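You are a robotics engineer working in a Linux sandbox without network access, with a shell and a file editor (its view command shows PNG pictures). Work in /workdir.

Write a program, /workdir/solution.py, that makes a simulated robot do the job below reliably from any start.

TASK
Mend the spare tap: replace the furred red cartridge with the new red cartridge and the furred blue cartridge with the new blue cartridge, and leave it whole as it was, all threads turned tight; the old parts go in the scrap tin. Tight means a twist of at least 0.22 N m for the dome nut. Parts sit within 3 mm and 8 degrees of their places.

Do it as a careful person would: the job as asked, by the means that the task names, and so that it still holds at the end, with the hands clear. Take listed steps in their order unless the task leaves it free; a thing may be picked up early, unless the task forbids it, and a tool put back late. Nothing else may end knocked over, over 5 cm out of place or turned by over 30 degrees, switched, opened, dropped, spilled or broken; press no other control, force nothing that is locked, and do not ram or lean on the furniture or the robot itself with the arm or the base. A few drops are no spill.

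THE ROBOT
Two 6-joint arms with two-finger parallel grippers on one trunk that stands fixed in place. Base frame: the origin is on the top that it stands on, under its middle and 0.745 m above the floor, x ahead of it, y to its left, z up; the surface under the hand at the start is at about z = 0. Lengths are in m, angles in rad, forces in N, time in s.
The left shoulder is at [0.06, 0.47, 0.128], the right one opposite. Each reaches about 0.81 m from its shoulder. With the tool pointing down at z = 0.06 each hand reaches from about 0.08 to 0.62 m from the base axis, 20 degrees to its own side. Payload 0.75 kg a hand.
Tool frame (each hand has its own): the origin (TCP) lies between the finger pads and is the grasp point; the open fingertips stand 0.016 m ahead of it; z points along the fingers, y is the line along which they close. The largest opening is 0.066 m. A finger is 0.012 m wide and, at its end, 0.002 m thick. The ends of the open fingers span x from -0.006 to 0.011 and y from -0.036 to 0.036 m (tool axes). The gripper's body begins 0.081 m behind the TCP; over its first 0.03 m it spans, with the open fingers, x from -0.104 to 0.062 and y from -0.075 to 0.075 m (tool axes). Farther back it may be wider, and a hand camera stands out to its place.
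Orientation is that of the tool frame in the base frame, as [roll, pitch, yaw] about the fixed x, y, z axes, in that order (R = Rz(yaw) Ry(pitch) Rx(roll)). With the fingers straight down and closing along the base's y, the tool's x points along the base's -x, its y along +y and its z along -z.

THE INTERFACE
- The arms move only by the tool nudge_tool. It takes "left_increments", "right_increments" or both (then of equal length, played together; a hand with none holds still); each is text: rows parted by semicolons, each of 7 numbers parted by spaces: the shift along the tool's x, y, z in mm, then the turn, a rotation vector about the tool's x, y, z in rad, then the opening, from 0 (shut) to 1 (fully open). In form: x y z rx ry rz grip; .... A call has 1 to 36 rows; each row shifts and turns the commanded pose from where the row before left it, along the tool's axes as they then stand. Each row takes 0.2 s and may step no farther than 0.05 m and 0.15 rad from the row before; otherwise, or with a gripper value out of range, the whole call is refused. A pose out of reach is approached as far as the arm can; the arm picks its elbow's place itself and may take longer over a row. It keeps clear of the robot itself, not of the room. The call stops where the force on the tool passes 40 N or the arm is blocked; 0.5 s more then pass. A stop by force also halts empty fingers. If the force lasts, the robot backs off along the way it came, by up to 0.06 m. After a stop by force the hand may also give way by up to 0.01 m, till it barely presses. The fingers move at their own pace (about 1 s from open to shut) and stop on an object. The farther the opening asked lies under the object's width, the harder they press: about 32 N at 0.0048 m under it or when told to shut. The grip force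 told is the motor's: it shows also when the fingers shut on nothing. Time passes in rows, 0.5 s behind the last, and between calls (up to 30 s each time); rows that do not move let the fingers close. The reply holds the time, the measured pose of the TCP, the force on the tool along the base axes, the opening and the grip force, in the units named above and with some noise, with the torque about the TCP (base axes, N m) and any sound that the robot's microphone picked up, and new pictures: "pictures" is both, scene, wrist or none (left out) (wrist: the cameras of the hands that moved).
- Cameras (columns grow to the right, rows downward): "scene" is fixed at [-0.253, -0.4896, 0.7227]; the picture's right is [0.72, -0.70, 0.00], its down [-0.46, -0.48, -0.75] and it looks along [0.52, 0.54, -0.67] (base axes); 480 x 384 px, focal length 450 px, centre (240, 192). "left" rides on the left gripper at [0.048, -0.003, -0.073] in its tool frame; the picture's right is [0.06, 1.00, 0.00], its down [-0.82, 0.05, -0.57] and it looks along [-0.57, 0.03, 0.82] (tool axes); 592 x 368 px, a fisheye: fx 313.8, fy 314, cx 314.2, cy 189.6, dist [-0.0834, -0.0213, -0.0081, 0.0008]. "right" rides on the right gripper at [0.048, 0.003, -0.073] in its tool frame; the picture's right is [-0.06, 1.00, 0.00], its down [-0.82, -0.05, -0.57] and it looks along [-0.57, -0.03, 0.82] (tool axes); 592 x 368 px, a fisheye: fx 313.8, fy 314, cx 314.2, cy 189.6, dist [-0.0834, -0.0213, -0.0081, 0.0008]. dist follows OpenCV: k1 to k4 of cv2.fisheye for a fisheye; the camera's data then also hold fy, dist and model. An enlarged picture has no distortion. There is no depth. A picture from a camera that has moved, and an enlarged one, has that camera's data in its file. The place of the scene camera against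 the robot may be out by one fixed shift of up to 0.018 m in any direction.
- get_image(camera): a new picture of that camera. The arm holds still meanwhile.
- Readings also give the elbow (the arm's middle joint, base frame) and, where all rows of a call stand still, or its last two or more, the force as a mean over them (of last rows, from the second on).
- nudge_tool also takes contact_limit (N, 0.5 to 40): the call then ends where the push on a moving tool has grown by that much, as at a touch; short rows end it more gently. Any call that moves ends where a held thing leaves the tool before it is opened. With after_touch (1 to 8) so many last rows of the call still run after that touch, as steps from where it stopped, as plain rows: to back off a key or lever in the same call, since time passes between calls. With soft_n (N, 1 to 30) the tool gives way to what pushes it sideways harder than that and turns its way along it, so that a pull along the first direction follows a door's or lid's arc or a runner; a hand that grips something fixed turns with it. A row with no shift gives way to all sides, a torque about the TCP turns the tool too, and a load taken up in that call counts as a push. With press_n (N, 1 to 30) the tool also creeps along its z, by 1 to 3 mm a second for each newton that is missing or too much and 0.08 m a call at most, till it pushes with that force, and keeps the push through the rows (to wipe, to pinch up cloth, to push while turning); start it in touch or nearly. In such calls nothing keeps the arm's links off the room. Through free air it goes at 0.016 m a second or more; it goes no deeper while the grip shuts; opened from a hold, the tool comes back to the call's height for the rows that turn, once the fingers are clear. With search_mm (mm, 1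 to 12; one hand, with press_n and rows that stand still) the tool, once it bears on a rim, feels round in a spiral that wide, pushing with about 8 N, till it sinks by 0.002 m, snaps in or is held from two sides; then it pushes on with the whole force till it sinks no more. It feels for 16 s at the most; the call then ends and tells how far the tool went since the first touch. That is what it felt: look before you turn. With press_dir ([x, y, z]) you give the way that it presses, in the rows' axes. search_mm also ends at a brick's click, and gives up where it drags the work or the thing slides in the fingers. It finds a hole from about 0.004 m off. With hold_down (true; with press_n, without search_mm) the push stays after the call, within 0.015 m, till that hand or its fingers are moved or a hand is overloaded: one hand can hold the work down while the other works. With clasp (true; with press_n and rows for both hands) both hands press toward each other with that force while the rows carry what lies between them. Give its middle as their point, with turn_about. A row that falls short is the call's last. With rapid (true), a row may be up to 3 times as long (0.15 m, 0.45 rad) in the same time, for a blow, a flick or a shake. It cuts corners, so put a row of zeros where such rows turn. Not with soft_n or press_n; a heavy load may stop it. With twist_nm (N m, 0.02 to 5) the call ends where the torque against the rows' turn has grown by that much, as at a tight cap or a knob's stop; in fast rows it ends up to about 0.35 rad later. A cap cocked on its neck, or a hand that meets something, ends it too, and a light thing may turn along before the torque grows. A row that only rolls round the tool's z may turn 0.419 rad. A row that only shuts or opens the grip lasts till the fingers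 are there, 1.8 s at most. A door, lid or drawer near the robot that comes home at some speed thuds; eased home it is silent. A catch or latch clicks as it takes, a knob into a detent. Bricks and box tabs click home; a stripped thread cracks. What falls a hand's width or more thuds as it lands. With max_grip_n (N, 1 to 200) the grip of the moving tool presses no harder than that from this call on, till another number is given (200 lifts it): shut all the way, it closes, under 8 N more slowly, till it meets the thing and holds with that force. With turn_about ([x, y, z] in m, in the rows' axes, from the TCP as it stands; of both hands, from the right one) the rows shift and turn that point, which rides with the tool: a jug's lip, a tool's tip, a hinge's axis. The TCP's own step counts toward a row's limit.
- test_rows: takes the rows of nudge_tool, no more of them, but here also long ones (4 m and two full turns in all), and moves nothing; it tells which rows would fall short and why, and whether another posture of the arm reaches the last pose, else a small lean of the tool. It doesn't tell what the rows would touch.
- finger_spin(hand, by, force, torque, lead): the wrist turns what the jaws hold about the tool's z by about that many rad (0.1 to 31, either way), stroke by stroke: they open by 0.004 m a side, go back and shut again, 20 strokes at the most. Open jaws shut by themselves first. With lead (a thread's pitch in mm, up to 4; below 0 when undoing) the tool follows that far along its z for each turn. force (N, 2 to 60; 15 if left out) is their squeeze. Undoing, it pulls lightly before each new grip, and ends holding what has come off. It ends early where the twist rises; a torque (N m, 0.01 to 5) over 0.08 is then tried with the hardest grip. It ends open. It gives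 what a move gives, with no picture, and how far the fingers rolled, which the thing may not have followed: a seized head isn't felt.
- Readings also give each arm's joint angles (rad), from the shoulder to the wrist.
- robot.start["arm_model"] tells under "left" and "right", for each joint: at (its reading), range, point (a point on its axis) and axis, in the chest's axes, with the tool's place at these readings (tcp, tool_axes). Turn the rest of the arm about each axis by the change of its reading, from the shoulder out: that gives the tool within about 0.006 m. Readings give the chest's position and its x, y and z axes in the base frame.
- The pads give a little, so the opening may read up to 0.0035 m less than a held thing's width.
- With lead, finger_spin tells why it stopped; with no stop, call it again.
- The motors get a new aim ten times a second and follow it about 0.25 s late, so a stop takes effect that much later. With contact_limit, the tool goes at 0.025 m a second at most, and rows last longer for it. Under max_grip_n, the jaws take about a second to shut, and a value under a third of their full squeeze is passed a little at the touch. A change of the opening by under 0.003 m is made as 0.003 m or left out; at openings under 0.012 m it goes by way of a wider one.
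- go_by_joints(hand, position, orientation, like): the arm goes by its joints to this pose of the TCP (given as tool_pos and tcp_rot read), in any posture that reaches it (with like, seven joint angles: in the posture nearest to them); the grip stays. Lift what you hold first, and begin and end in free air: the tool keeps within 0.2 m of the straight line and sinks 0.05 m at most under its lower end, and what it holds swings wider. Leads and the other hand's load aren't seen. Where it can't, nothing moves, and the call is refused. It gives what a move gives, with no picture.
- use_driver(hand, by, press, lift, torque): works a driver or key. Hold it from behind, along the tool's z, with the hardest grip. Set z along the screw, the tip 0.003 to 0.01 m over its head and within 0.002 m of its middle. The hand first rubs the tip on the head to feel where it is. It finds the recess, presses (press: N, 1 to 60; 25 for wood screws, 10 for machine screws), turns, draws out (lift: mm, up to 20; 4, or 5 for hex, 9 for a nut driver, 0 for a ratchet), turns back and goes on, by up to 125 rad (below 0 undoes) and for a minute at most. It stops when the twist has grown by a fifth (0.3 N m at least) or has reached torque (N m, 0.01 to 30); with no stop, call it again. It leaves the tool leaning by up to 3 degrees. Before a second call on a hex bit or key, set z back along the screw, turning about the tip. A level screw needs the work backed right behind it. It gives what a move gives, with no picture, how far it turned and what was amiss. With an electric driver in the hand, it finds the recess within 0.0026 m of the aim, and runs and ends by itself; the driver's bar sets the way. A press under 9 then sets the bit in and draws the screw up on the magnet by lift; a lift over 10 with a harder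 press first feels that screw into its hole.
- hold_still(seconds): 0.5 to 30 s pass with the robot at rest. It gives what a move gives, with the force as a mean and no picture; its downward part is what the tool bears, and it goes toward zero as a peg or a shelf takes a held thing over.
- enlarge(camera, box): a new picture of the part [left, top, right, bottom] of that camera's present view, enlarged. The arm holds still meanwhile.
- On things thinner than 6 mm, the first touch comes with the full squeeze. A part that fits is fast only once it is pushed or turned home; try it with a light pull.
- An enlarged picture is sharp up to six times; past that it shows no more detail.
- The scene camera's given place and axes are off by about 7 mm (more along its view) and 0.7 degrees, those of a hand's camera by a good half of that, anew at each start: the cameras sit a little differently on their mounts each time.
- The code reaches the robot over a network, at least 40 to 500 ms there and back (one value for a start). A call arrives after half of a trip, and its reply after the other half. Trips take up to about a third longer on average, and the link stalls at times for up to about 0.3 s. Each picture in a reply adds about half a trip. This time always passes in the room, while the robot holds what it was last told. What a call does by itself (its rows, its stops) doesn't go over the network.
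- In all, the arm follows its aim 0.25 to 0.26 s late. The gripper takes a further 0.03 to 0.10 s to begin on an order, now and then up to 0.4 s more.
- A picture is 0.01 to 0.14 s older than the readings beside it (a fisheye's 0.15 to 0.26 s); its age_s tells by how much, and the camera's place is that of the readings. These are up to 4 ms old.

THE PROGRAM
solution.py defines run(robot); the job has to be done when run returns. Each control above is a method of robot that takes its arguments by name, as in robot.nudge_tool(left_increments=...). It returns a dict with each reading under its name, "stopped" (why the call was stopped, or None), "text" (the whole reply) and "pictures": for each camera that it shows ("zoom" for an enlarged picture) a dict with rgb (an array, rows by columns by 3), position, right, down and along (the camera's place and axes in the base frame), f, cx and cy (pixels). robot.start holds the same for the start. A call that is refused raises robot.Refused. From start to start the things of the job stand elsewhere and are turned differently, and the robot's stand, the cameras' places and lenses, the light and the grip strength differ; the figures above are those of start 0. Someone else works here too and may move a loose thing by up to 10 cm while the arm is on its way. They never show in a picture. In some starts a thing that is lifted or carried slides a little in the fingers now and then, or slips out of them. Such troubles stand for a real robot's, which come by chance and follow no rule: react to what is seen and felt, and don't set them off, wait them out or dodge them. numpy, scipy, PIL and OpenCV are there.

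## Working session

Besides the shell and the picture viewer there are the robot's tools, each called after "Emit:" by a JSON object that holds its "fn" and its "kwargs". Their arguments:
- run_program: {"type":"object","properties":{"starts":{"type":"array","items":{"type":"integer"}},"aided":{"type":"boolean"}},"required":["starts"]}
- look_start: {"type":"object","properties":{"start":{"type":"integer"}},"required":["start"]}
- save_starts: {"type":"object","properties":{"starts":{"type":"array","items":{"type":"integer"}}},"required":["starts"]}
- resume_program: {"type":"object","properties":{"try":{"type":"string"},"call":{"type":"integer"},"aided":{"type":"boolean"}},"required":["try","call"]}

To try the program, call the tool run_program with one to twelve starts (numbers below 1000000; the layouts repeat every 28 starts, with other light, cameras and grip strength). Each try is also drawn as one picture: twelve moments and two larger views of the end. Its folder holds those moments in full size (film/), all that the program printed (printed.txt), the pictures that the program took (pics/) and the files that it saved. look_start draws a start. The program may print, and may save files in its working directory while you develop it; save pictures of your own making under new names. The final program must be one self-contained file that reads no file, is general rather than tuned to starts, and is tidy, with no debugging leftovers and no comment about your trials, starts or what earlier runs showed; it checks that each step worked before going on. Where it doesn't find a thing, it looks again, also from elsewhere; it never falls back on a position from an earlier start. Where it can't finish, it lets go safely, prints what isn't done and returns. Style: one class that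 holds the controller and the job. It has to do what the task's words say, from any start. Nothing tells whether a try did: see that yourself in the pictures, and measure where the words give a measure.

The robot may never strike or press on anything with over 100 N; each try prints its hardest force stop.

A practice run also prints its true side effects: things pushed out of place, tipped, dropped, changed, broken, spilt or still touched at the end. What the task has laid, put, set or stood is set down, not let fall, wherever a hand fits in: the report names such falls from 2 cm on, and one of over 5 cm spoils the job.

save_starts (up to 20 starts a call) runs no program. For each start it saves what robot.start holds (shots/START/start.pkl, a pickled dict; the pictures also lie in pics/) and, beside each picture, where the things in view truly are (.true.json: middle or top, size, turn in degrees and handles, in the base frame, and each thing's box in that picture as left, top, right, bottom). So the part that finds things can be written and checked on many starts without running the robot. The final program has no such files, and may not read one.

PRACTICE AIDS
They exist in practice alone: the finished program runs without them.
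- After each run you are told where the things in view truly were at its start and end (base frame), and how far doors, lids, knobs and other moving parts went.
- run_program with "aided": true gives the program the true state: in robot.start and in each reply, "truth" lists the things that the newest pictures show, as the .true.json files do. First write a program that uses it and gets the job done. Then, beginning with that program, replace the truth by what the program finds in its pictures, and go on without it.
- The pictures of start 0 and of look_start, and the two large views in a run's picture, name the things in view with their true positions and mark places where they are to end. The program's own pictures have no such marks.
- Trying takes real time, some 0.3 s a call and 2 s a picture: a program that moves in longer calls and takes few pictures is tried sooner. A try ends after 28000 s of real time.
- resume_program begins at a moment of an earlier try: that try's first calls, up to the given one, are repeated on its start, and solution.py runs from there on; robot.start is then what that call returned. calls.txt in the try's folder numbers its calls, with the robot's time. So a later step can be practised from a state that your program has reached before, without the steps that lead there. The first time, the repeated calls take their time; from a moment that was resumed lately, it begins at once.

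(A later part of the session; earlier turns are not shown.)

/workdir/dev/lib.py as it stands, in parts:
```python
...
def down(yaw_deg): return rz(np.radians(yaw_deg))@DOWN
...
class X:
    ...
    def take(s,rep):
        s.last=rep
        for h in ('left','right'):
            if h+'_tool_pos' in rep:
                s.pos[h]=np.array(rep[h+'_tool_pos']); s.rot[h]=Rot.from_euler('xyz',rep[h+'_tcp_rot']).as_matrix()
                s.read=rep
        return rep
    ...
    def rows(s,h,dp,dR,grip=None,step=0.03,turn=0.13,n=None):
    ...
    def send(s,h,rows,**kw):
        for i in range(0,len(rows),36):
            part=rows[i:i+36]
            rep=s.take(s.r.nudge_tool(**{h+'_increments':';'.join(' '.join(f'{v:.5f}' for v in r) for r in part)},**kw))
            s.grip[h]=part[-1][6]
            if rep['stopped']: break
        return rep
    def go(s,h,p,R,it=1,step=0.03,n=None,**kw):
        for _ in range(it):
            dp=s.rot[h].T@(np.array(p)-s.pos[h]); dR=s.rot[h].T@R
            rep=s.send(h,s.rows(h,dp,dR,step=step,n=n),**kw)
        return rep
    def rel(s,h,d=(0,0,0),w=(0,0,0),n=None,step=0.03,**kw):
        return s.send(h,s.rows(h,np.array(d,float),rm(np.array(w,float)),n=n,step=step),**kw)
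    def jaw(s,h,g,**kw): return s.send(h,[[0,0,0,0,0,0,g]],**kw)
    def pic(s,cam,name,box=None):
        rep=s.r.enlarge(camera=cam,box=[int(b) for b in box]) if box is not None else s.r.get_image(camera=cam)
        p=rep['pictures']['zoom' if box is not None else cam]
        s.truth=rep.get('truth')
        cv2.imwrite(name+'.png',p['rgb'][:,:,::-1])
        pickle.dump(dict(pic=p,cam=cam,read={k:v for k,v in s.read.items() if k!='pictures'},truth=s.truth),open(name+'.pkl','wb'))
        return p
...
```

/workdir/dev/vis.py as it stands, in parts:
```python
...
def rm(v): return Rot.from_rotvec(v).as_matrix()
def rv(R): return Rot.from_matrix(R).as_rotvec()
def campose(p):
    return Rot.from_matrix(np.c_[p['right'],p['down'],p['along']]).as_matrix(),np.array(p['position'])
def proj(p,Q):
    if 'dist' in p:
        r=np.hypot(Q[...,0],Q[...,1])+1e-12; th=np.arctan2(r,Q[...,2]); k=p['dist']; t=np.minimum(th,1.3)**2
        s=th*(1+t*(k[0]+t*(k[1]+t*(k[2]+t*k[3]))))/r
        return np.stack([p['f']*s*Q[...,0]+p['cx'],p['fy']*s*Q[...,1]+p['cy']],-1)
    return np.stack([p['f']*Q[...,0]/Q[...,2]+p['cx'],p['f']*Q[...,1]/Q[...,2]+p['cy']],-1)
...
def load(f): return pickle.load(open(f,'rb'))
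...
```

View /workdir/tmp/m.png

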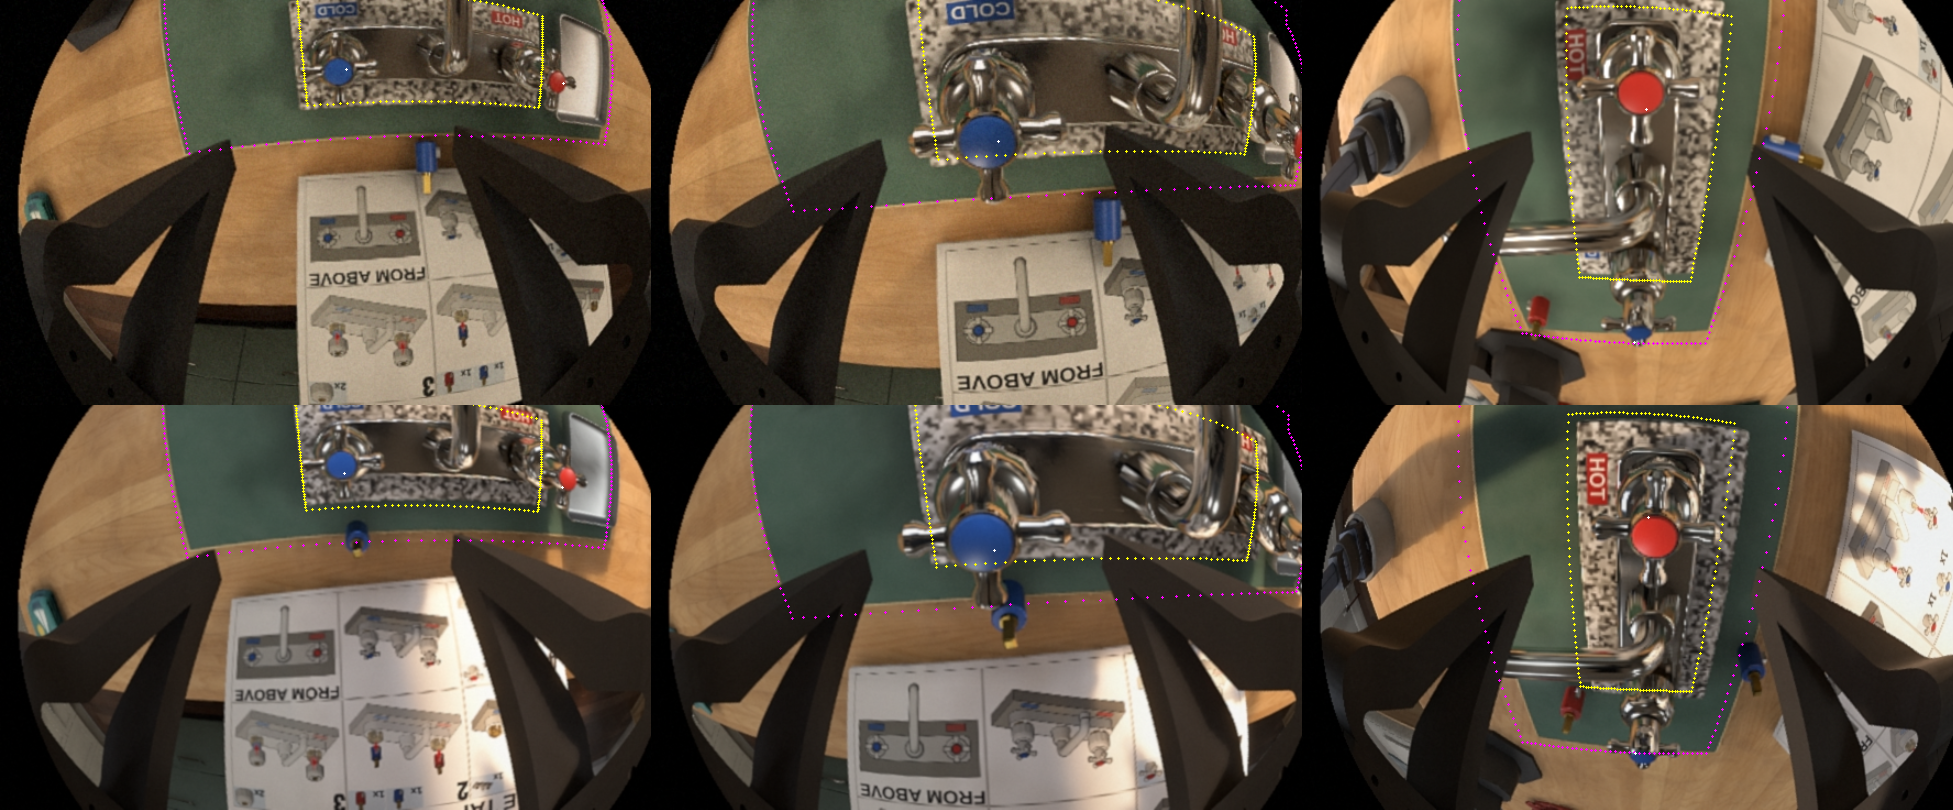

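```bash
cd /workdir; cat >> dev/vis.py <<'E'
from scipy.ndimage import gaussian_filter1d
def greenness(rgb):
    f=rgb.astype(np.float32); g=f[...,1]-0.92*f[...,0]
    return cv2.GaussianBlur(g,(0,0),0.8)
def work_edges(c,dims,n=60):
    """points, tangents, outward(green side) dirs, class"""
    sx0,sx1,sy,sz,bx0,bx1,by=dims
    P=[];N=[];T=[];K=[]
    def side(a,b,nrm,k,n):
        a=np.array(a,float);b=np.array(b,float)
        t=np.linspace(.02,.98,n)[:,None]
        P.append(a+t*(b-a));T.append(np.tile((b-a)/np.linalg.norm(b-a),(n,1)));N.append(np.tile(nrm,(n,1)));K.append(np.full(n,k))
    z=lambda out: .009 if out else sz
    side([sx0,-sy,z(c[0]<sx0)],[sx0,sy,z(c[0]<sx0)],[-1,0,0],0,n)
    side([sx1,-sy,z(c[0]>sx1)],[sx1,sy,z(c[0]>sx1)],[1,0,0],1,n)
    side([sx0,-sy,z(c[1]<-sy)],[sx1,-sy,z(c[1]<-sy)],[0,-1,0],2,n//2)
    side([sx0,sy,z(c[1]>sy)],[sx1,sy,z(c[1]>sy)],[0,1,0],3,n//2)
    side([bx0,-by,.009],[bx0,by,.009],[1,0,0],4,n)
    side([bx1,-by,.009],[bx1,by,.009],[-1,0,0],5,n)
    side([bx0,-by,.009],[bx1,-by,.009],[0,1,0],6,n//2)
    side([bx0,by,.009],[bx1,by,.009],[0,-1,0],7,n//2)
    return np.vstack(P),np.vstack(T),np.vstack(N).astype(float),np.concatenate(K)
def normals(p,R,c,P,T,N):
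    uv=proj(p,(P-c)@R); t=proj(p,(P+1e-4*T-c)@R)-uv; t/=np.linalg.norm(t,axis=1,keepdims=True)+1e-12
    n=np.c_[-t[:,1],t[:,0]]; n*=np.sign(((proj(p,(P+1e-4*N-c)@R)-uv)*n).sum(1))[:,None]
    return uv,t,n
def search(img,valid,uv,t,n,reach,sig=1.2):
    s=np.arange(-reach-4,reach+4.01,.5)
    Q=uv[:,None]+s[None,:,None]*n[:,None]
    v=sum(map_coordinates(img,[Q[...,1]+k*t[:,1:],Q[...,0]+k*t[:,:1]],order=1,mode='nearest') for k in(-1.5,0,1.5))/3
    ok=map_coordinates(valid,[Q[...,1],Q[...,0]],order=0,cval=0)>0
    d=gaussian_filter1d(v,sig*2,axis=1,order=1)*2
    d[~ok]=0; d[:,:8]=0; d[:,-8:]=0
    i=np.clip(d.argmax(1),1,len(s)-2); r=np.arange(len(i))
    a,b,cc=d[r,i-1],d[r,i],d[r,i+1]
    o=s[i]+.5*np.clip(.5*(a-cc)/(a-2*b+cc-1e-9),-1,1)
    return o,np.where((a>0)&(cc>0),b,0)
def validmask(p):
    rgb=p['rgb']; H,W=rgb.shape[:2]
    dark=cv2.GaussianBlur(rgb.max(2),(0,0),1)<48
    dark=cv2.morphologyEx(dark.astype(np.uint8),cv2.MORPH_OPEN,np.ones((7,7)))
    m=1-cv2.dilate(dark,np.ones((9,9)))
    m[:3]=0;m[-3:]=0;m[:,:3]=0;m[:,-3:]=0
    if 'dist' in p:
        y,x=np.mgrid[:H,:W]; m[np.hypot(x-p['cx'],y-p['cy'])>280]=0
    return m
def locate(p,R,c,dims,ret=False):
    img=greenness(p['rgb']); valid=validmask(p); R0,c0=R,c
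    for reach,sc in ((22,5),(12,2),(5,1),(3,.5),(3,.4)):
        P,T,N,K=work_edges(c,dims)
        uv,t,n=normals(p,R,c,P,T,N)
        o,w=search(img,valid,uv,t,n,reach)
        ok=(w>2)&(((P-c)@R)[:,2]>.01)
        tg=uv[ok]+o[ok,None]*n[ok]
        def res(v):
            R1=rm(v[3:])@R;c1=c+v[:3]
            return np.r_[((proj(p,(P[ok]-c1)@R1)-tg)*n[ok]).sum(1),(c1-c0)/.02*sc,rv(R1@R0.T)/.08*sc]
        f=least_squares(res,np.zeros(6),loss='cauchy',f_scale=sc,x_scale=[.001]*3+[.005]*3)
        R=rm(f.x[3:])@R;c=c+f.x[:3]
    r=f.fun[:-6]
    if ret: return R,c,dict(idx=np.where(ok)[0],tg=tg,n=n[ok],r=r,K=K[ok],cov=np.linalg.inv(f.jac.T@f.jac)*.16)
    return R,c
E
cat > tmp/c.py <<'E'
exec(open('dev/vis.py').read())
import glob,sys
O={0:[.26,-.05,0],3:[.31,0,0],5:[.36,-.05,0],7:[.36,0,0]}
dims=np.array([-.06,.06,.135,.034,-.167,.107,.297])
items=[]
for s in O:
  for h in ('right','left'):
    for k in (0,1,2,4,5,10,22,23,24):
        D=load(f'runs/006_start{s}/v_{h}_{k:02d}.pkl');p=D['pic'];R,c=campose(p)
        items.append([p,R,c-O[s],(s,h,k)])
for it in range(3):
    A=np.zeros((7,7));b=np.zeros(7);al=[]
    for I in items:
        p=I[0];R,c,d=locate(p,I[1],I[2],dims,True);I[1],I[2]=R,c
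        def res(v):
            P=work_edges(c,dims+v[6:])[0][d['idx']]
            return ((proj(p,(P-c-v[:3])@(rm(v[3:6])@R))-d['tg'])*d['n']).sum(1)
        r=res(np.zeros(13));J=np.stack([(res(np.eye(13)[i]*1e-6)-r)/1e-6 for i in range(13)],1)
        w=1/(1+(r/.5)**2);H=J.T@(J*w[:,None]);g=J.T@(r*w)
        Hi=np.linalg.inv(H[:6,:6]+1e-3*np.eye(6))
        A+=H[6:,6:]-H[6:,:6]@Hi@H[:6,6:];b+=g[6:]-H[6:,:6]@Hi@g[:6]
        al.append((np.mean(np.abs(r)<1),len(r),np.median(np.abs(r))))
    # gauge: slab length and x centre fixed
    for vec,val in (([0,0,1,0,0,0,0],dims[2]-.135),([1,1,0,0,0,0,0],dims[0]+dims[1])):
        vec=np.array(vec,float);A+=1e13*np.outer(vec,vec);b+=1e13*vec*val
    dims=dims-np.linalg.solve(A,b);print(dims*1000,np.mean(al,0),np.min(al,0))
E
time python3 tmp/c.py
```

```text
[ -60.0686   60.0686  135.       35.0826 -166.6725  106.4397  297.    ] [  0.8424 153.5      0.2595] [ 0.6787 70.      0.1209]
[ -60.1198   60.1198  135.       35.8626 -166.5766  106.1143  296.9542] [  0.8833 157.125    0.244 ] [ 0.6496 71.      0.1221]
[ -60.1467   60.1467  135.       36.1762 -166.5129  105.9546  296.7237] [  0.9175 156.6389   0.2125] [ 0.6441 70.      0.1082]
real	0m15.459s
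user	0m13.299s
sys	0m0.537s
```

```bash
cd /workdir; sed -i 's/dims=np.array(\[-.06,.06,.135,.034,-.167,.107,.297\])/dims=np.array([-.06,.06,.135,.037,-.166,.106,.296])/' tmp/c.py; time python3 tmp/c.py
cat > tmp/d.py <<'E'
exec(open('dev/vis.py').read())
O={0:[.26,-.05,0],3:[.31,0,0],5:[.36,-.05,0],7:[.36,0,0]}
dims=np.array([-.0601,.0601,.135,.0368,-.1662,.1060,.2962])
cams,fx=load('tmp/fing.pkl');dd=fx[10:].reshape(-1,6)
out=[]
for i,s in enumerate(O):
  for j,h in enumerate(('right','left')):
    ci=2*i+j;cm=cams[ci][0]+dd[ci,:3];Rm=rm(dd[ci,3:])@cams[ci][1]
    for k in range(25):
        D=load(f'runs/006_start{s}/v_{h}_{k:02d}.pkl');p=D['pic'];R0,c0=campose(p);r=D['read']
        R,c,d=locate(p,R0,c0-O[s],dims,True);c=c+O[s]
        Rt=R@Rm.T;pt=c-Rt@cm
        Rr=R0@cams[ci][1].T;pr=c0-Rr@cams[ci][0]
        out.append(dict(s=s,h=h,k=k,Rt=Rt,pt=pt,Rr=Rr,pr=pr,q=r[h+'_joint angles'],F=r[h+'_force'],M=r[h+'_moment'],R=R,c=c,cov=d['cov'],n=len(d['r'])))
        if s==5: print(s,h,k,'dp',np.round((pt-pr)*1000,1),'dr',np.round(np.degrees(rv(Rt@Rr.T)),2),'sd',np.round(np.sqrt(np.diag(d['cov']))*[1e3,1e3,1e3,57,57,57],2),len(d['r']),round(np.mean(np.abs(d['r'])<1),2),r[h+'_force'])
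pickle.dump(out,open('tmp/loc.pkl','wb'))
E
python3 tmp/d.py
```

```text
[ -60.0514   60.0514  135.       36.5991 -166.1554  105.8361  296.0185] [  0.9243 156.0139   0.1993] [ 0.6207 66.      0.1016]
[ -60.0811   60.0811  135.       36.4225 -166.2338  105.7634  296.0582] [  0.9196 156.4167   0.2011] [ 0.6087 65.      0.091 ]
[ -60.0971   60.0971  135.       36.343  -166.2695  105.7344  296.0825] [  0.9198 156.4722   0.1982] [ 0.6228 65.      0.0867]
5 right 0 dp [0.1 3.  1.1] dr [-0.35 -0.82 -0.19] sd [0.88 0.59 0.41 0.08 0.14 0.04] 154 0.98 [-12.2, -13.0, -11.7]
5 right 1 dp [-3.2  4.7 -4.9] dr [-0.89 -1.41 -0.73] sd [0.94 0.59 0.41 0.07 0.16 0.04] 149 0.99 [-2.6, -2.4, -0.3]
5 right 2 dp [ 1.7 -0.5  4.3] dr [0.62 0.11 0.69] sd [0.78 0.66 0.48 0.12 0.16 0.08] 93 0.9 [9.6, 9.8, 3.3]
5 right 3 dp [ 1.5  1.6 -0.5] dr [-0.64  0.14  0.11] sd [0.43 0.41 0.35 0.08 0.1  0.04] 191 0.95 [-1.2, -2.0, -6.2]
5 right 4 dp [1.1 1.6 0.4] dr [-1.34  0.24 -0.02] sd [0.36 0.26 0.18 0.05 0.07 0.03] 169 0.91 [-1.6, -1.0, -2.6]
5 right 5 dp [-0.3  1.4  1.2] dr [-1.86 -0.37  0.33] sd [0.39 0.34 0.28 0.05 0.08 0.04] 168 0.9 [5.0, 6.0, 4.1]
5 right 6 dp [1.  1.4 0.2] dr [-1.25  0.24  0.38] sd [0.36 0.26 0.2  0.05 0.07 0.03] 193 0.92 [-2.3, -2.3, 0.3]
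5 right 7 dp [2.4 1.8 0.1] dr [-0.64  0.23  0.15] sd [0.48 0.46 0.39 0.09 0.11 0.05] 156 0.96 [1.0, 0.4, 2.8]
5 right 8 dp [ 0.5 -0.6  6.3] dr [ 0.89 -0.14  0.81] sd [0.94 0.61 0.39 0.1  0.18 0.08] 100 0.88 [3.3, 4.6, 5.2]
5 right 9 dp [2.1 0.5 0.3] dr [-0.34 -1.19  0.22] sd [0.34 0.37 0.27 0.07 0.07 0.04] 122 0.98 [6.0, 6.1, 4.8]
5 right 10 dp [ 1.4 -0.4  0.6] dr [-0.91 -1.65  0.25] sd [0.42 0.41 0.25 0.07 0.08 0.07] 101 0.91 [0.7, 1.2, -1.2]
5 right 11 dp [2.  0.4 0.4] dr [-0.35 -1.17  0.18] sd [0.37 0.36 0.28 0.07 0.07 0.05] 122 0.98 [9.0, 8.6, 4.9]
5 right 12 dp [ 1.1 -1.   6.4] dr [0.92 0.07 0.78] sd [0.81 0.57 0.41 0.1  0.16 0.07] 104 0.88 [-1.2, -1.2, -5.0]
5 right 13 dp [ 1.8 -1.2  8. ] dr [1.01 0.37 0.75] sd [0.76 0.76 0.4  0.11 0.15 0.07] 115 0.87 [-11.5, -9.6, -6.9]
5 right 14 dp [ 2.4 -0.9  7.4] dr [0.97 0.01 0.72] sd [0.71 0.65 0.48 0.11 0.15 0.07] 103 0.84 [5.5, 4.2, 3.8]
5 right 15 dp [  2.6 -20.8  -0.4] dr [ 3.45 -0.69  2.13] sd [0.89 0.83 0.46 0.13 0.18 0.1 ] 96 0.75 [10.4, 11.3, 4.3]
5 right 16 dp [-0.4 -2.4  6.7] dr [1.13 0.4  1.08] sd [0.84 0.53 0.44 0.1  0.17 0.07] 94 0.84 [-0.2, 1.0, -5.3]
5 right 17 dp [ 1.5 -2.7  8. ] dr [1.22 0.59 0.97] sd [0.82 0.71 0.45 0.11 0.16 0.07] 127 0.89 [-6.9, -8.6, -6.6]
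5 right 18 dp [ 2.1 -1.2 11.7] dr [1.69 0.44 0.97] sd [0.83 0.68 0.44 0.1  0.16 0.06] 122 0.84 [0.4, 1.8, 3.1]
5 right 19 dp [1.2 0.  7.4] dr [ 1.13 -0.24  0.94] sd [1.14 0.54 0.5  0.11 0.22 0.09] 83 0.89 [9.3, 11.2, 4.1]
5 right 20 dp [ 1.3 -2.8  7.5] dr [1.42 0.35 1.04] sd [0.82 0.52 0.51 0.09 0.17 0.07] 93 0.88 [0.8, -1.9, -6.9]
5 right 21 dp [  2.9 -16.6  -1.1] dr [ 2.53 -0.55  2.07] sd [0.8  0.65 0.44 0.11 0.18 0.09] 76 0.83 [5.2, 7.3, 4.3]
5 right 22 dp [-10.2  58.2  63.2] dr [-5.32  5.34 -2.54] sd [1.07 3.24 0.99 0.38 0.23 0.18] 74 0.84 [3.0, 2.3, -3.8]
5 right 23 dp [ 1.4 -0.2  0.4] dr [-1.3   0.55  0.51] sd [0.35 0.21 0.18 0.04 0.07 0.02] 183 0.94 [7.7, 5.8, 1.7]
5 right 24 dp [ 0.9 47.4  0.8] dr [-1.22  0.47  0.74] sd [0.28 1.12 0.14 0.04 0.06 0.03] 114 0.96 [-4.2, -2.4, 0.7]
5 left 0 dp [ 2.6 11.3  2.8] dr [-1.84  3.13 -2.82] sd [0.87 0.66 0.45 0.08 0.14 0.05] 199 0.89 [-3.1, 6.2, -1.2]
5 left 1 dp [2.7 8.4 4.2] dr [-1.55  3.11 -2.72] sd [0.88 1.   0.54 0.11 0.14 0.05] 182 0.93 [-2.7, 4.4, -1.2]
5 left 2 dp [0.6 7.7 7.1] dr [-2.28  3.15 -1.54] sd [0.54 0.34 0.32 0.06 0.12 0.04] 163 0.85 [-12.1, 19.3, -8.0]
5 left 3 dp [-0.4  7.3  5.6] dr [-1.97  3.58 -1.5 ] sd [0.43 0.33 0.35 0.07 0.1  0.04] 204 0.89 [3.2, -6.0, 5.0]
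5 left 4 dp [-0.6  6.8  3.3] dr [-1.78  3.71 -1.46] sd [0.31 0.54 0.18 0.05 0.06 0.03] 185 0.9 [-7.9, 10.9, -8.0]
5 left 5 dp [-1.1  6.5  4.8] dr [-1.76  3.79 -1.41] sd [0.36 0.38 0.28 0.05 0.07 0.04] 146 0.97 [9.3, -14.9, 3.9]
5 left 6 dp [-0.4  7.2  5.2] dr [-1.93  3.62 -1.51] sd [0.34 0.42 0.18 0.04 0.06 0.03] 192 0.9 [12.1, -14.7, 7.7]
5 left 7 dp [0.4 6.6 4.5] dr [-1.89  3.43 -1.48] sd [0.47 0.4  0.36 0.07 0.1  0.04] 177 0.88 [-7.3, 10.2, -4.2]
5 left 8 dp [1.  7.6 4.5] dr [-1.81  3.6  -1.58] sd [0.54 0.35 0.31 0.06 0.11 0.04] 148 0.84 [-7.8, 9.2, -2.4]
5 left 9 dp [-0.1  8.8  3.8] dr [-1.68  3.53 -1.52] sd [0.37 0.42 0.28 0.1  0.08 0.06] 130 0.95 [-13.0, 19.5, -9.0]
5 left 10 dp [-1.  15.7  4.9] dr [-4.24  3.47 -2.29] sd [0.56 0.5  0.25 0.09 0.12 0.08] 100 0.83 [1.2, -0.2, -2.6]
5 left 11 dp [0.2 8.7 3.1] dr [-1.67  3.55 -1.44] sd [0.4  0.45 0.32 0.11 0.08 0.06] 132 0.96 [-1.4, 2.0, -6.3]
5 left 12 dp [0.8 7.7 4.6] dr [-1.76  3.68 -1.53] sd [0.52 0.33 0.32 0.06 0.11 0.04] 174 0.82 [15.0, -20.7, 7.7]
5 left 13 dp [-0.1  9.6  1. ] dr [-2.45  3.24 -2.03] sd [0.77 0.31 0.37 0.05 0.15 0.04] 165 0.84 [-12.0, 18.7, -9.7]
5 left 14 dp [ 2.2 10.7  4.8] dr [-2.95  3.06 -2.11] sd [0.69 0.33 0.26 0.06 0.14 0.05] 157 0.84 [5.7, -8.1, 5.6]
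5 left 15 dp [3.3 7.3 3.9] dr [-1.69  3.59 -1.11] sd [0.49 0.44 0.32 0.09 0.11 0.06] 157 0.78 [15.1, -21.2, 6.6]
5 left 16 dp [-1.  7.  2.] dr [-1.72  3.59 -1.53] sd [0.49 0.35 0.29 0.06 0.11 0.05] 146 0.84 [-1.8, 1.3, -6.8]
5 left 17 dp [0.6 7.4 4.1] dr [-1.93  3.58 -1.47] sd [0.54 0.38 0.31 0.06 0.12 0.04] 162 0.78 [14.2, -20.8, 6.4]
5 left 18 dp [1.  8.5 3.8] dr [-1.87  3.44 -1.67] sd [0.61 0.35 0.33 0.06 0.12 0.04] 184 0.8 [-11.8, 18.1, -9.2]
5 left 19 dp [0.9 8.3 4.9] dr [-1.73  3.58 -1.71] sd [0.55 0.37 0.33 0.06 0.12 0.04] 154 0.82 [-13.5, 17.8, -8.5]
5 left 20 dp [1.2 6.1 4.2] dr [-1.83  3.64 -1.38] sd [0.64 0.46 0.45 0.09 0.15 0.05] 159 0.87 [14.3, -22.2, 6.8]
5 left 21 dp [ 0.7 10.4  0. ] dr [-3.13  2.98 -1.99] sd [0.58 0.38 0.27 0.06 0.13 0.05] 146 0.73 [14.1, -19.6, 5.3]
5 left 22 dp [-2.8 15.  -6.9] dr [-4.13  1.21 -1.75] sd [0.77 0.49 0.35 0.09 0.16 0.07] 115 0.61 [3.3, -5.2, -1.3]
5 left 23 dp [-1.2 20.2  3.7] dr [-2.29  3.61 -0.33] sd [0.37 0.52 0.19 0.04 0.07 0.02] 186 0.84 [-6.8, 7.8, -1.9]
5 left 24 dp [ -1.8 -19.4   4.4] dr [-2.37  3.44  0.36] sd [0.25 1.49 0.12 0.03 0.06 0.03] 148 0.93 [2.5, -3.6, 5.0]
real	0m13.204s
user	0m12.082s
sys	0m0.463s
```

```bash
cd /workdir; cat >> dev/lib.py <<'E'

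LOG=open('log.txt','w')
def print(*a):
    LOG.write(' '.join(str(v) for v in a)+'\n'); LOG.flush()
class Kin:
    def __init__(s,start,h):
        m=start['arm_model'][h]; k=[0,1,3,4,5,6]; s.k=k
        s.at=np.array(m['at'])[k]; s.pt=np.array(m['point'])[k]+start['chest position']; s.ax=np.array(m['axis'])[k]
        s.ax/=np.linalg.norm(s.ax,axis=1,keepdims=True); s.lim=np.array(m['range'])[k]
        s.tcp=np.array(m['tcp'])+start['chest position']; s.R=Rot.from_matrix(np.array(m['tool_axes']).T).as_matrix()
    def fk(s,q,jac=False):
        R=np.eye(3);t=np.zeros(3);A=[];P=[]
        for i in range(6):
            A.append(R@s.ax[i]);P.append(R@s.pt[i]+t)
            Q=rm(s.ax[i]*(q[i]-s.at[i])); t=t+R@(s.pt[i]-Q@s.pt[i]); R=R@Q
        p=R@s.tcp+t
        if jac: return p,R@s.R,np.array([np.r_[np.cross(a,p-o),a] for a,o in zip(A,P)]).T
        return p,R@s.R
    def ik(s,p,R,q):
        q=np.array(q,float)
        for _ in range(30):
            p0,R0,J=s.fk(q,True); e=np.r_[p-p0,rv(R@R0.T)]
            if np.abs(e).max()<1e-7: break
            d=np.linalg.lstsq(J,e,rcond=1e-4)[0]; q+=d/max(1,np.abs(d).max()/.3)
        return q
E
cat > dev/e3.py <<'E'
def run(robot):
    x=X(robot); h='right'; K=Kin(robot.start,h)
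    T={t['name']:t for t in robot.start['truth']}
    C=np.array(T['cold tap head']['centre'])
    x.go('left',[0.25,0.35,0.3],down(0))
    cp,cR=x.pos[h].copy(),x.rot[h].copy()
    data=[]
    def Q(): return K.ik(x.pos[h],x.rot[h],np.array(x.read[h+'_joint angles'])[K.k])
    def cmd(p,R,tag,**kw):
        nonlocal cp,cR
        x.send(h,x.rows(h,cR.T@(p-cp),cR.T@R,**kw)); cp,cR=p,R; rec(tag)
    def rec(tag):
        q=Q(); qc=K.ik(cp,cR,q); J=K.fk(q,True)[2]; tau=J.T@np.r_[x.read[h+'_force'],x.read[h+'_moment']]
        data.append((tag,qc,q,tau,x.read['time_s']))
        print(f'{tag:8s}',round(x.read['time_s'],1),'lag',np.round(np.degrees(qc-q),2),'tau',np.round(tau,2),'q',np.round(np.degrees(q),2))
    rec('start')
    P=np.array([C[0],C[1],.19]); R=down(90)
    cmd(P,R,'go')
    for i in range(3): x.take(robot.hold_still(seconds=1)); rec('hold')
    for i in range(3): x.rel(h); rec('zero')
    for i in range(2): x.rel(h,n=5); rec('zero5')
    for g in (.5,1): x.jaw(h,g); rec('jaw')
    for i in range(2): x.rel(h); rec('zero')
    q0=K.ik(P,R,Q())
    for j in range(6):
        for n,a in enumerate([.5,1,1.5,2,2.5,3,2.5,2,1.5,1,.5,0,-.5,-1,-1.5,-2,-2.5,-3,-2.5,-2,-1.5,-1,-.5,0]):
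            q=q0.copy(); q[j]+=np.radians(a); cmd(*K.fk(q),f'j{j} {a}')
            if n in (5,8,11,17,20,23): x.pic(h,f'j{j}_{n:02d}')
    pickle.dump(data,open('data.pkl','wb'))
E
cat dev/lib.py dev/e3.py > solution.py
```

```text
(no output)
```

Emit:
{"fn": "run_program", "kwargs": {"starts": [5], "aided": true}}

```text
start 5: the program ran to its end; ended at 149 s after 194 calls; force stops 0; side effects: none; picture: runs/007_start5/film.png
truly, at the start (base frame, m): new red cartridge middle [0.272, -0.22, 0.04], turned 152.0 degrees; new blue cartridge middle [0.464, -0.135, 0.04], turned 99.0 degrees; dome nut middle [0.36, 0.04, 0.086], turned -90.0 degrees; hot tap head middle [0.36, 0.04, 0.123], turned -90.0 degrees; dome nut middle [0.36, -0.14, 0.086], turned -90.0 degrees; cold tap head middle [0.36, -0.14, 0.123], turned -90.0 degrees; scrap top [0.36, 0.178, 0.013], turned -90.0 degrees; spare tap middle [0.319, -0.05, 0.079], turned -90.0 degrees; scrap tin middle [0.36, 0.178, 0.021], turned -90.0 degrees; green work board middle [0.33, -0.05, 0.005], turned -90.0 degrees; spare tap leaflet middle [0.632, -0.092, 0.133], turned -87.0 degrees
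truly, at the end (base frame, m): new red cartridge middle [0.272, -0.22, 0.04], turned 152.0 degrees; new blue cartridge middle [0.464, -0.135, 0.04], turned 99.0 degrees; dome nut middle [0.36, 0.04, 0.086], turned -90.0 degrees; hot tap head middle [0.36, 0.04, 0.123], turned -90.0 degrees; dome nut middle [0.36, -0.14, 0.086], turned -90.0 degrees; cold tap head middle [0.36, -0.14, 0.123], turned -90.0 degrees; scrap top [0.36, 0.178, 0.013], turned -90.0 degrees; spare tap middle [0.319, -0.05, 0.079], turned -90.0 degrees; green work board middle [0.33, -0.05, 0.005], turned -90.0 degrees; spare tap leaflet middle [0.632, -0.092, 0.133], turned -87.0 degrees; scrap tin middle [0.36, 0.178, 0.021], turned -90.0 degrees
```

```bash
cd /workdir; head -14 runs/007_start5/log.txt | cut -c1-130; python3 - <<'E'
import pickle,numpy as np
np.set_printoptions(precision=2, suppress=True, linewidth=220)
d=pickle.load(open('runs/007_start5/data.pkl','rb'))[14:]
for j in range(6):
    s=d[24*j:24*j+24]
    lag=np.degrees([x[1]-x[2] for x in s]); tau=np.array([x[3] for x in s])
    print(j,'lag',lag[:,j]); print('  tau',tau[:,j]); print('  kp',np.polyfit(np.radians(lag[:,j]),tau[:,j],1), 'others lag mean',lag.mean(0),'sd',lag.std(0))
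E
```

```text
start    2.6 lag [0. 0. 0. 0. 0. 0.] tau [-0.21  0.74  1.91 -0.04  0.88 -0.01] q [ 49.94   7.33  69.03   0.03 104.31  49.81]
go       5.8 lag [-0.15  0.55  0.31 -0.06 -0.22 -0.33] tau [ 0.31 -1.63 -1.46  0.17 -0.05  0.03] q [ 47.89  16.73  73.74   0.04  8
hold     7.4 lag [-0.14  0.5   0.34 -0.06 -0.21 -0.26] tau [ 0.13 -1.77 -1.44  0.1   0.06  0.03] q [ 47.88  16.77  73.71   0.04  8
hold     9.1 lag [-0.14  0.5   0.34 -0.06 -0.21 -0.26] tau [ 0.52 -1.24 -1.06  0.24  0.11 -0.02] q [ 47.88  16.77  73.71   0.04  8
hold     10.7 lag [-0.14  0.5   0.32 -0.06 -0.19 -0.26] tau [-0.25 -1.64 -1.25 -0.01  0.17  0.07] q [ 47.88  16.77  73.73   0.04  
zero     11.5 lag [-0.14  0.5   0.32 -0.06 -0.19 -0.26] tau [ 0.31 -1.78 -1.4   0.22  0.11  0.01] q [ 47.88  16.77  73.73   0.04  
zero     12.4 lag [-0.14  0.5   0.32 -0.06 -0.19 -0.26] tau [-0.08 -1.32 -1.16 -0.01  0.01  0.02] q [ 47.88  16.77  73.73   0.04  
zero     13.2 lag [-0.14  0.5   0.32 -0.06 -0.19 -0.26] tau [ 0.46 -1.38 -1.21  0.24  0.02  0.04] q [ 47.88  16.77  73.73   0.04  
zero5    14.8 lag [-0.14  0.5   0.32 -0.06 -0.19 -0.26] tau [ 0.37 -1.52 -0.98  0.24  0.28  0.03] q [ 47.88  16.77  73.73   0.04  
zero5    16.5 lag [-0.14  0.5   0.3  -0.06 -0.17 -0.26] tau [-0.01 -1.92 -1.32  0.02  0.21  0.03] q [ 47.88  16.77  73.75   0.04  
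jaw      17.7 lag [-0.13  0.44  0.34 -0.03 -0.27 -0.26] tau [ 0.4  -1.52 -0.94  0.23  0.26  0.01] q [ 47.87  16.83  73.72   0.01  
jaw      19.4 lag [-0.11  0.49  0.23 -0.03 -0.21 -0.23] tau [0.2  0.76 1.85 0.16 0.81 0.02] q [ 47.85  16.79  73.82   0.01  88.91 
zero     20.2 lag [-0.11  0.49  0.23 -0.03 -0.21 -0.23] tau [-0.48  0.47  1.76 -0.14  0.9  -0.01] q [ 47.85  16.79  73.82   0.01  
zero     21.1 lag [-0.11  0.49  0.23 -0.03 -0.21 -0.23] tau [ 0.12  1.23  2.17  0.07  0.8  -0.02] q [ 47.85  16.79  73.82   0.01  
0 lag [ 0.17  0.13  0.16  0.12  0.15  0.07 -0.23 -0.28 -0.24 -0.23 -0.04 -0.22 -0.2  -0.3  -0.34 -0.28 -0.28 -0.26  0.1   0.15  0.28  0.18  0.14  0.29]
  tau [-0.22 -0.34 -0.25 -0.31  0.03 -0.46 -0.03  0.72  0.43  0.1   0.04  0.4   0.34 -0.27  0.48  0.26  0.32  0.42  0.04 -0.28 -0.45  0.01 -0.27  0.09]
  kp [-61.38  -0.01] others lag mean [-0.04  0.23  0.11 -0.04 -0.06  0.01] sd [0.21 0.12 0.1  0.05 0.11 0.12]
1 lag [ 0.63  0.35  0.4   0.47  0.44  0.18 -0.32 -0.81 -1.32 -1.79 -2.01 -1.67 -1.7  -1.77 -1.91 -1.97 -1.98 -1.75 -1.23 -0.73 -0.22  0.18  0.35  0.53]
  tau [-1.1   0.75  0.14  0.59  1.06  1.39  1.02  1.24  0.47  1.31  1.15 -0.17  0.47  1.18  1.34  1.24  2.59  0.97 -0.45  0.47  0.41  1.33 -0.27 -0.39]
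  kp [-19.39   0.45] others lag mean [ 0.16 -0.74  0.26 -0.1  -0.19  0.04] sd [0.08 1.   0.19 0.06 0.17 0.08]
2 lag [ 0.42  0.85  0.84  0.96  0.8   0.81  0.25  0.33  0.17 -0.1   0.25  0.36  0.17  0.43  0.22  0.42  0.19  0.18  0.71  1.01  1.02  1.16  0.56  0.86]
  tau [ 1.76 -1.23 -1.18 -1.8  -2.08 -1.84  2.48  3.84  4.21  1.83  3.39  2.86  4.21  3.74  3.8   0.86  4.11  1.85 -1.01 -0.73 -1.89 -1.7  -2.07 -1.95]
  kp [-348.75    4.16] others lag mean [ 0.1  -0.08  0.54 -0.08 -0.28 -0.  ] sd [0.05 0.11 0.34 0.09 0.11 0.05]
3 lag [ 0.06  0.31 -0.09  0.21  0.34 -0.02 -0.48 -0.5  -0.34 -0.24 -0.09 -0.18 -0.23 -0.2  -0.3  -0.23 -0.24 -0.3  -0.    0.17 -0.14  0.08  0.21 -0.14]
  tau [-0.07 -0.27 -0.06 -0.06  0.14  0.03  0.31  0.33  0.11  0.09  0.1   0.19 -0.05 -0.06  0.17  0.13 -0.14  0.21 -0.07 -0.14  0.09 -0.05 -0.18 -0.09]
  kp [-25.65  -0.02] others lag mean [ 0.03 -0.21  0.49 -0.1  -0.15  0.14] sd [0.05 0.03 0.16 0.23 0.06 0.16]
4 lag [-0.05  0.11  0.4   0.37  0.54  0.49 -0.12 -0.58 -0.63 -0.36 -0.67 -0.71 -0.85 -0.57 -0.2  -0.34 -0.68 -0.57 -0.03 -0.15 -0.04  0.25  0.01  0.05]
  tau [ 1.38  0.56  0.19 -0.97 -0.58  0.24  0.96  2.62  2.58  0.11  2.23  2.45  2.27  1.43 -0.22  0.13  1.73  2.05  1.22  2.1   1.47 -0.19  1.25  0.6 ]
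  kp [-114.52    0.71] others lag mean [ 0.06 -0.18  0.27 -0.15 -0.18  0.26] sd [0.02 0.04 0.13 0.06 0.41 0.03]
5 lag [ 0.4   0.67  0.23  0.58  0.21  0.38 -0.12 -0.33 -0.45 -0.01 -0.25  0.02 -0.31 -0.01 -0.22 -0.44 -0.02 -0.19  0.31  0.35  0.47  0.49  0.49  0.68]
  tau [-0.02 -0.03 -0.01 -0.02 -0.03 -0.03 -0.01  0.02  0.03  0.03  0.05  0.03 -0.01  0.05  0.03  0.02  0.    0.04  0.02 -0.05 -0.04 -0.03 -0.   -0.05]
  kp [-3.63  0.01] others lag mean [ 0.07 -0.17  0.3  -0.2   0.08  0.12] sd [0.01 0.03 0.07 0.02 0.06 0.35]
```

```bash
cd /workdir; cat >> dev/vis.py <<'E'
DIMS=np.array([-.06,.06,.135,.0365,-.1662,.1058,.296])
SZ=.0365; PX=.0005
gx,gy=np.meshgrid(np.arange(-.085,.085,PX),np.arange(-.16,.16,PX),indexing='ij')
GRID=np.stack([gx,gy,np.full_like(gx,SZ)],-1)
def ortho(p,R,c,valid=None):
    Q=(GRID-c)@R; uv=proj(p,Q).astype(np.float32)
    g=cv2.cvtColor(p['rgb'],cv2.COLOR_RGB2GRAY).astype(np.float32)
    o=cv2.remap(g,uv[...,0],uv[...,1],cv2.INTER_CUBIC)
    H,W=g.shape
    ok=(Q[...,2]>0)&(uv[...,0]>2)&(uv[...,0]<W-3)&(uv[...,1]>2)&(uv[...,1]<H-3)
    return o,ok
def spots(half=.008):
    S=[]
    for x in np.arange(-.051,.0511,.0085):
        for y in np.arange(-.126,.1261,.009):
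            if abs(x)>.04 or abs(y)>.124: S.append((int(round((x+.085)/PX)),int(round((y+.16)/PX))))
    return S
SP=spots()
def match(p,R,c,ref,reach,h=16,thr=.7):
    o,ok=ortho(p,R,c); o=cv2.GaussianBlur(o,(0,0),1.0); ref,rok=ref
    A=[];B=[];S=[]
    for i,j in SP:
        if not ok[i,j] or not rok[i-h:i+h+1,j-h:j+h+1].all(): continue
        r=min(reach,i-h,j-h,o.shape[0]-i-h-1,o.shape[1]-j-h-1)
        m=cv2.matchTemplate(o[i-h-r:i+h+r+1,j-h-r:j+h+r+1],ref[i-h:i+h+1,j-h:j+h+1],cv2.TM_CCOEFF_NORMED)
        a,b=np.unravel_index(m.argmax(),m.shape)
        if m[a,b]<thr or not(0<a<2*r and 0<b<2*r): continue
        da=.5*(m[a-1,b]-m[a+1,b])/(m[a-1,b]-2*m[a,b]+m[a+1,b]-1e-9); db=.5*(m[a,b-1]-m[a,b+1])/(m[a,b-1]-2*m[a,b]+m[a,b+1]-1e-9)
        A.append(GRID[i,j]);B.append(GRID[i,j]+[(a+da-r)*PX,(b+db-r)*PX,0]);S.append(m[a,b])
    if not A: return np.zeros((0,3)),np.zeros((0,2))
    return np.array(A),proj(p,(np.array(B)-c)@R)
def locate2(p,R,c,ref,edges=True):
    img=greenness(p['rgb']); valid=validmask(p); R0,c0=R,c
    for reach,er,sc in ((34,0,3),(12,6,1),(5,3,.4)):
        A,uvA=match(p,R,c,ref,reach)
        if er==0 and len(A)>3:
            d=uvA-proj(p,(A-c)@R); D=np.linalg.norm(d[:,None]-d[None],axis=2)<5
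            k=D[D.sum(1).argmax()]; A,uvA=A[k],uvA[k]
        P,T,N,K=work_edges(c,DIMS)
        uv,t,n=normals(p,R,c,P,T,N)
        o,w=search(img,valid,uv,t,n,max(er,1))
        ok=(w>2)&(((P-c)@R)[:,2]>.01)&(er>0)&edges
        tg=uv[ok]+o[ok,None]*n[ok]
        def res(v):
            R1=rm(v[3:])@R;c1=c+v[:3]
            return np.r_[2*(proj(p,(A-c1)@R1)-uvA).ravel(),((proj(p,(P[ok]-c1)@R1)-tg)*n[ok]).sum(1),(c1-c0)/.02*sc,rv(R1@R0.T)/.08*sc]
        f=least_squares(res,np.zeros(6),loss='cauchy',f_scale=sc,x_scale=[.001]*3+[.005]*3)
        R=rm(f.x[3:])@R;c=c+f.x[:3]
    rt=f.fun[:2*len(A)]/2; re=f.fun[2*len(A):-6]
    return R,c,dict(nt=len(A),rt=np.median(np.abs(rt)) if len(A) else 9,ne=len(re),re=np.median(np.abs(re)) if len(re) else 9,cov=np.linalg.inv(f.jac.T@f.jac)*.16)
E
cat > tmp/e.py <<'E'
exec(open('dev/vis.py').read())
L=load('tmp/loc.pkl');O={0:[.26,-.05,0],3:[.31,0,0],5:[.36,-.05,0],7:[.36,0,0]}
S=[]
for l in L:
    if l['k'] in (3,4,5,6) and l['s'] in (0,3):
        p=load(f"runs/006_start{l['s']}/v_{l['h']}_{l['k']:02d}.pkl")['pic']
        o,ok=ortho(p,l['R'],l['c']-O[l['s']]); o=o/np.median(o[55:95,200:440][ok[55:95,200:440]]); S.append(np.where(ok&(o>.25),o,np.nan))
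ref=np.nan_to_num(np.nanmedian(S,0)).astype(np.float32)
for it in range(2):
    S=[]
    for l in L:
        if l['k'] in (2,3,4,5,6,9,10,21,23):
            p=load(f"runs/006_start{l['s']}/v_{l['h']}_{l['k']:02d}.pkl")['pic']
            R,c,d=locate2(p,*((lambda R,c:(R,c-O[l['s']]))(*campose(p))),(ref,np.ones(ref.shape,bool)))
            if d['nt']<15 or d['rt']>.3: continue
            o,ok=ortho(p,R,c); o=o/np.percentile(o[50:290,50:590][ok[50:290,50:590]],75); S.append(np.where(ok&(o>.25),o,np.nan))
    print(len(S));ref=np.nan_to_num(np.nanmedian(S,0)).astype(np.float32)
np.save('tmp/ref.npy',ref);cv2.imwrite('tmp/m.png',cv2.resize(np.clip(ref*170,0,255).astype(np.uint8),None,fx=1.5,fy=1.5))
E
time python3 tmp/e.py 2>&1 | grep -v -i warn
```

```text
71
72
real	0m23.788s
user	0m21.253s
sys	0m1.331s
```

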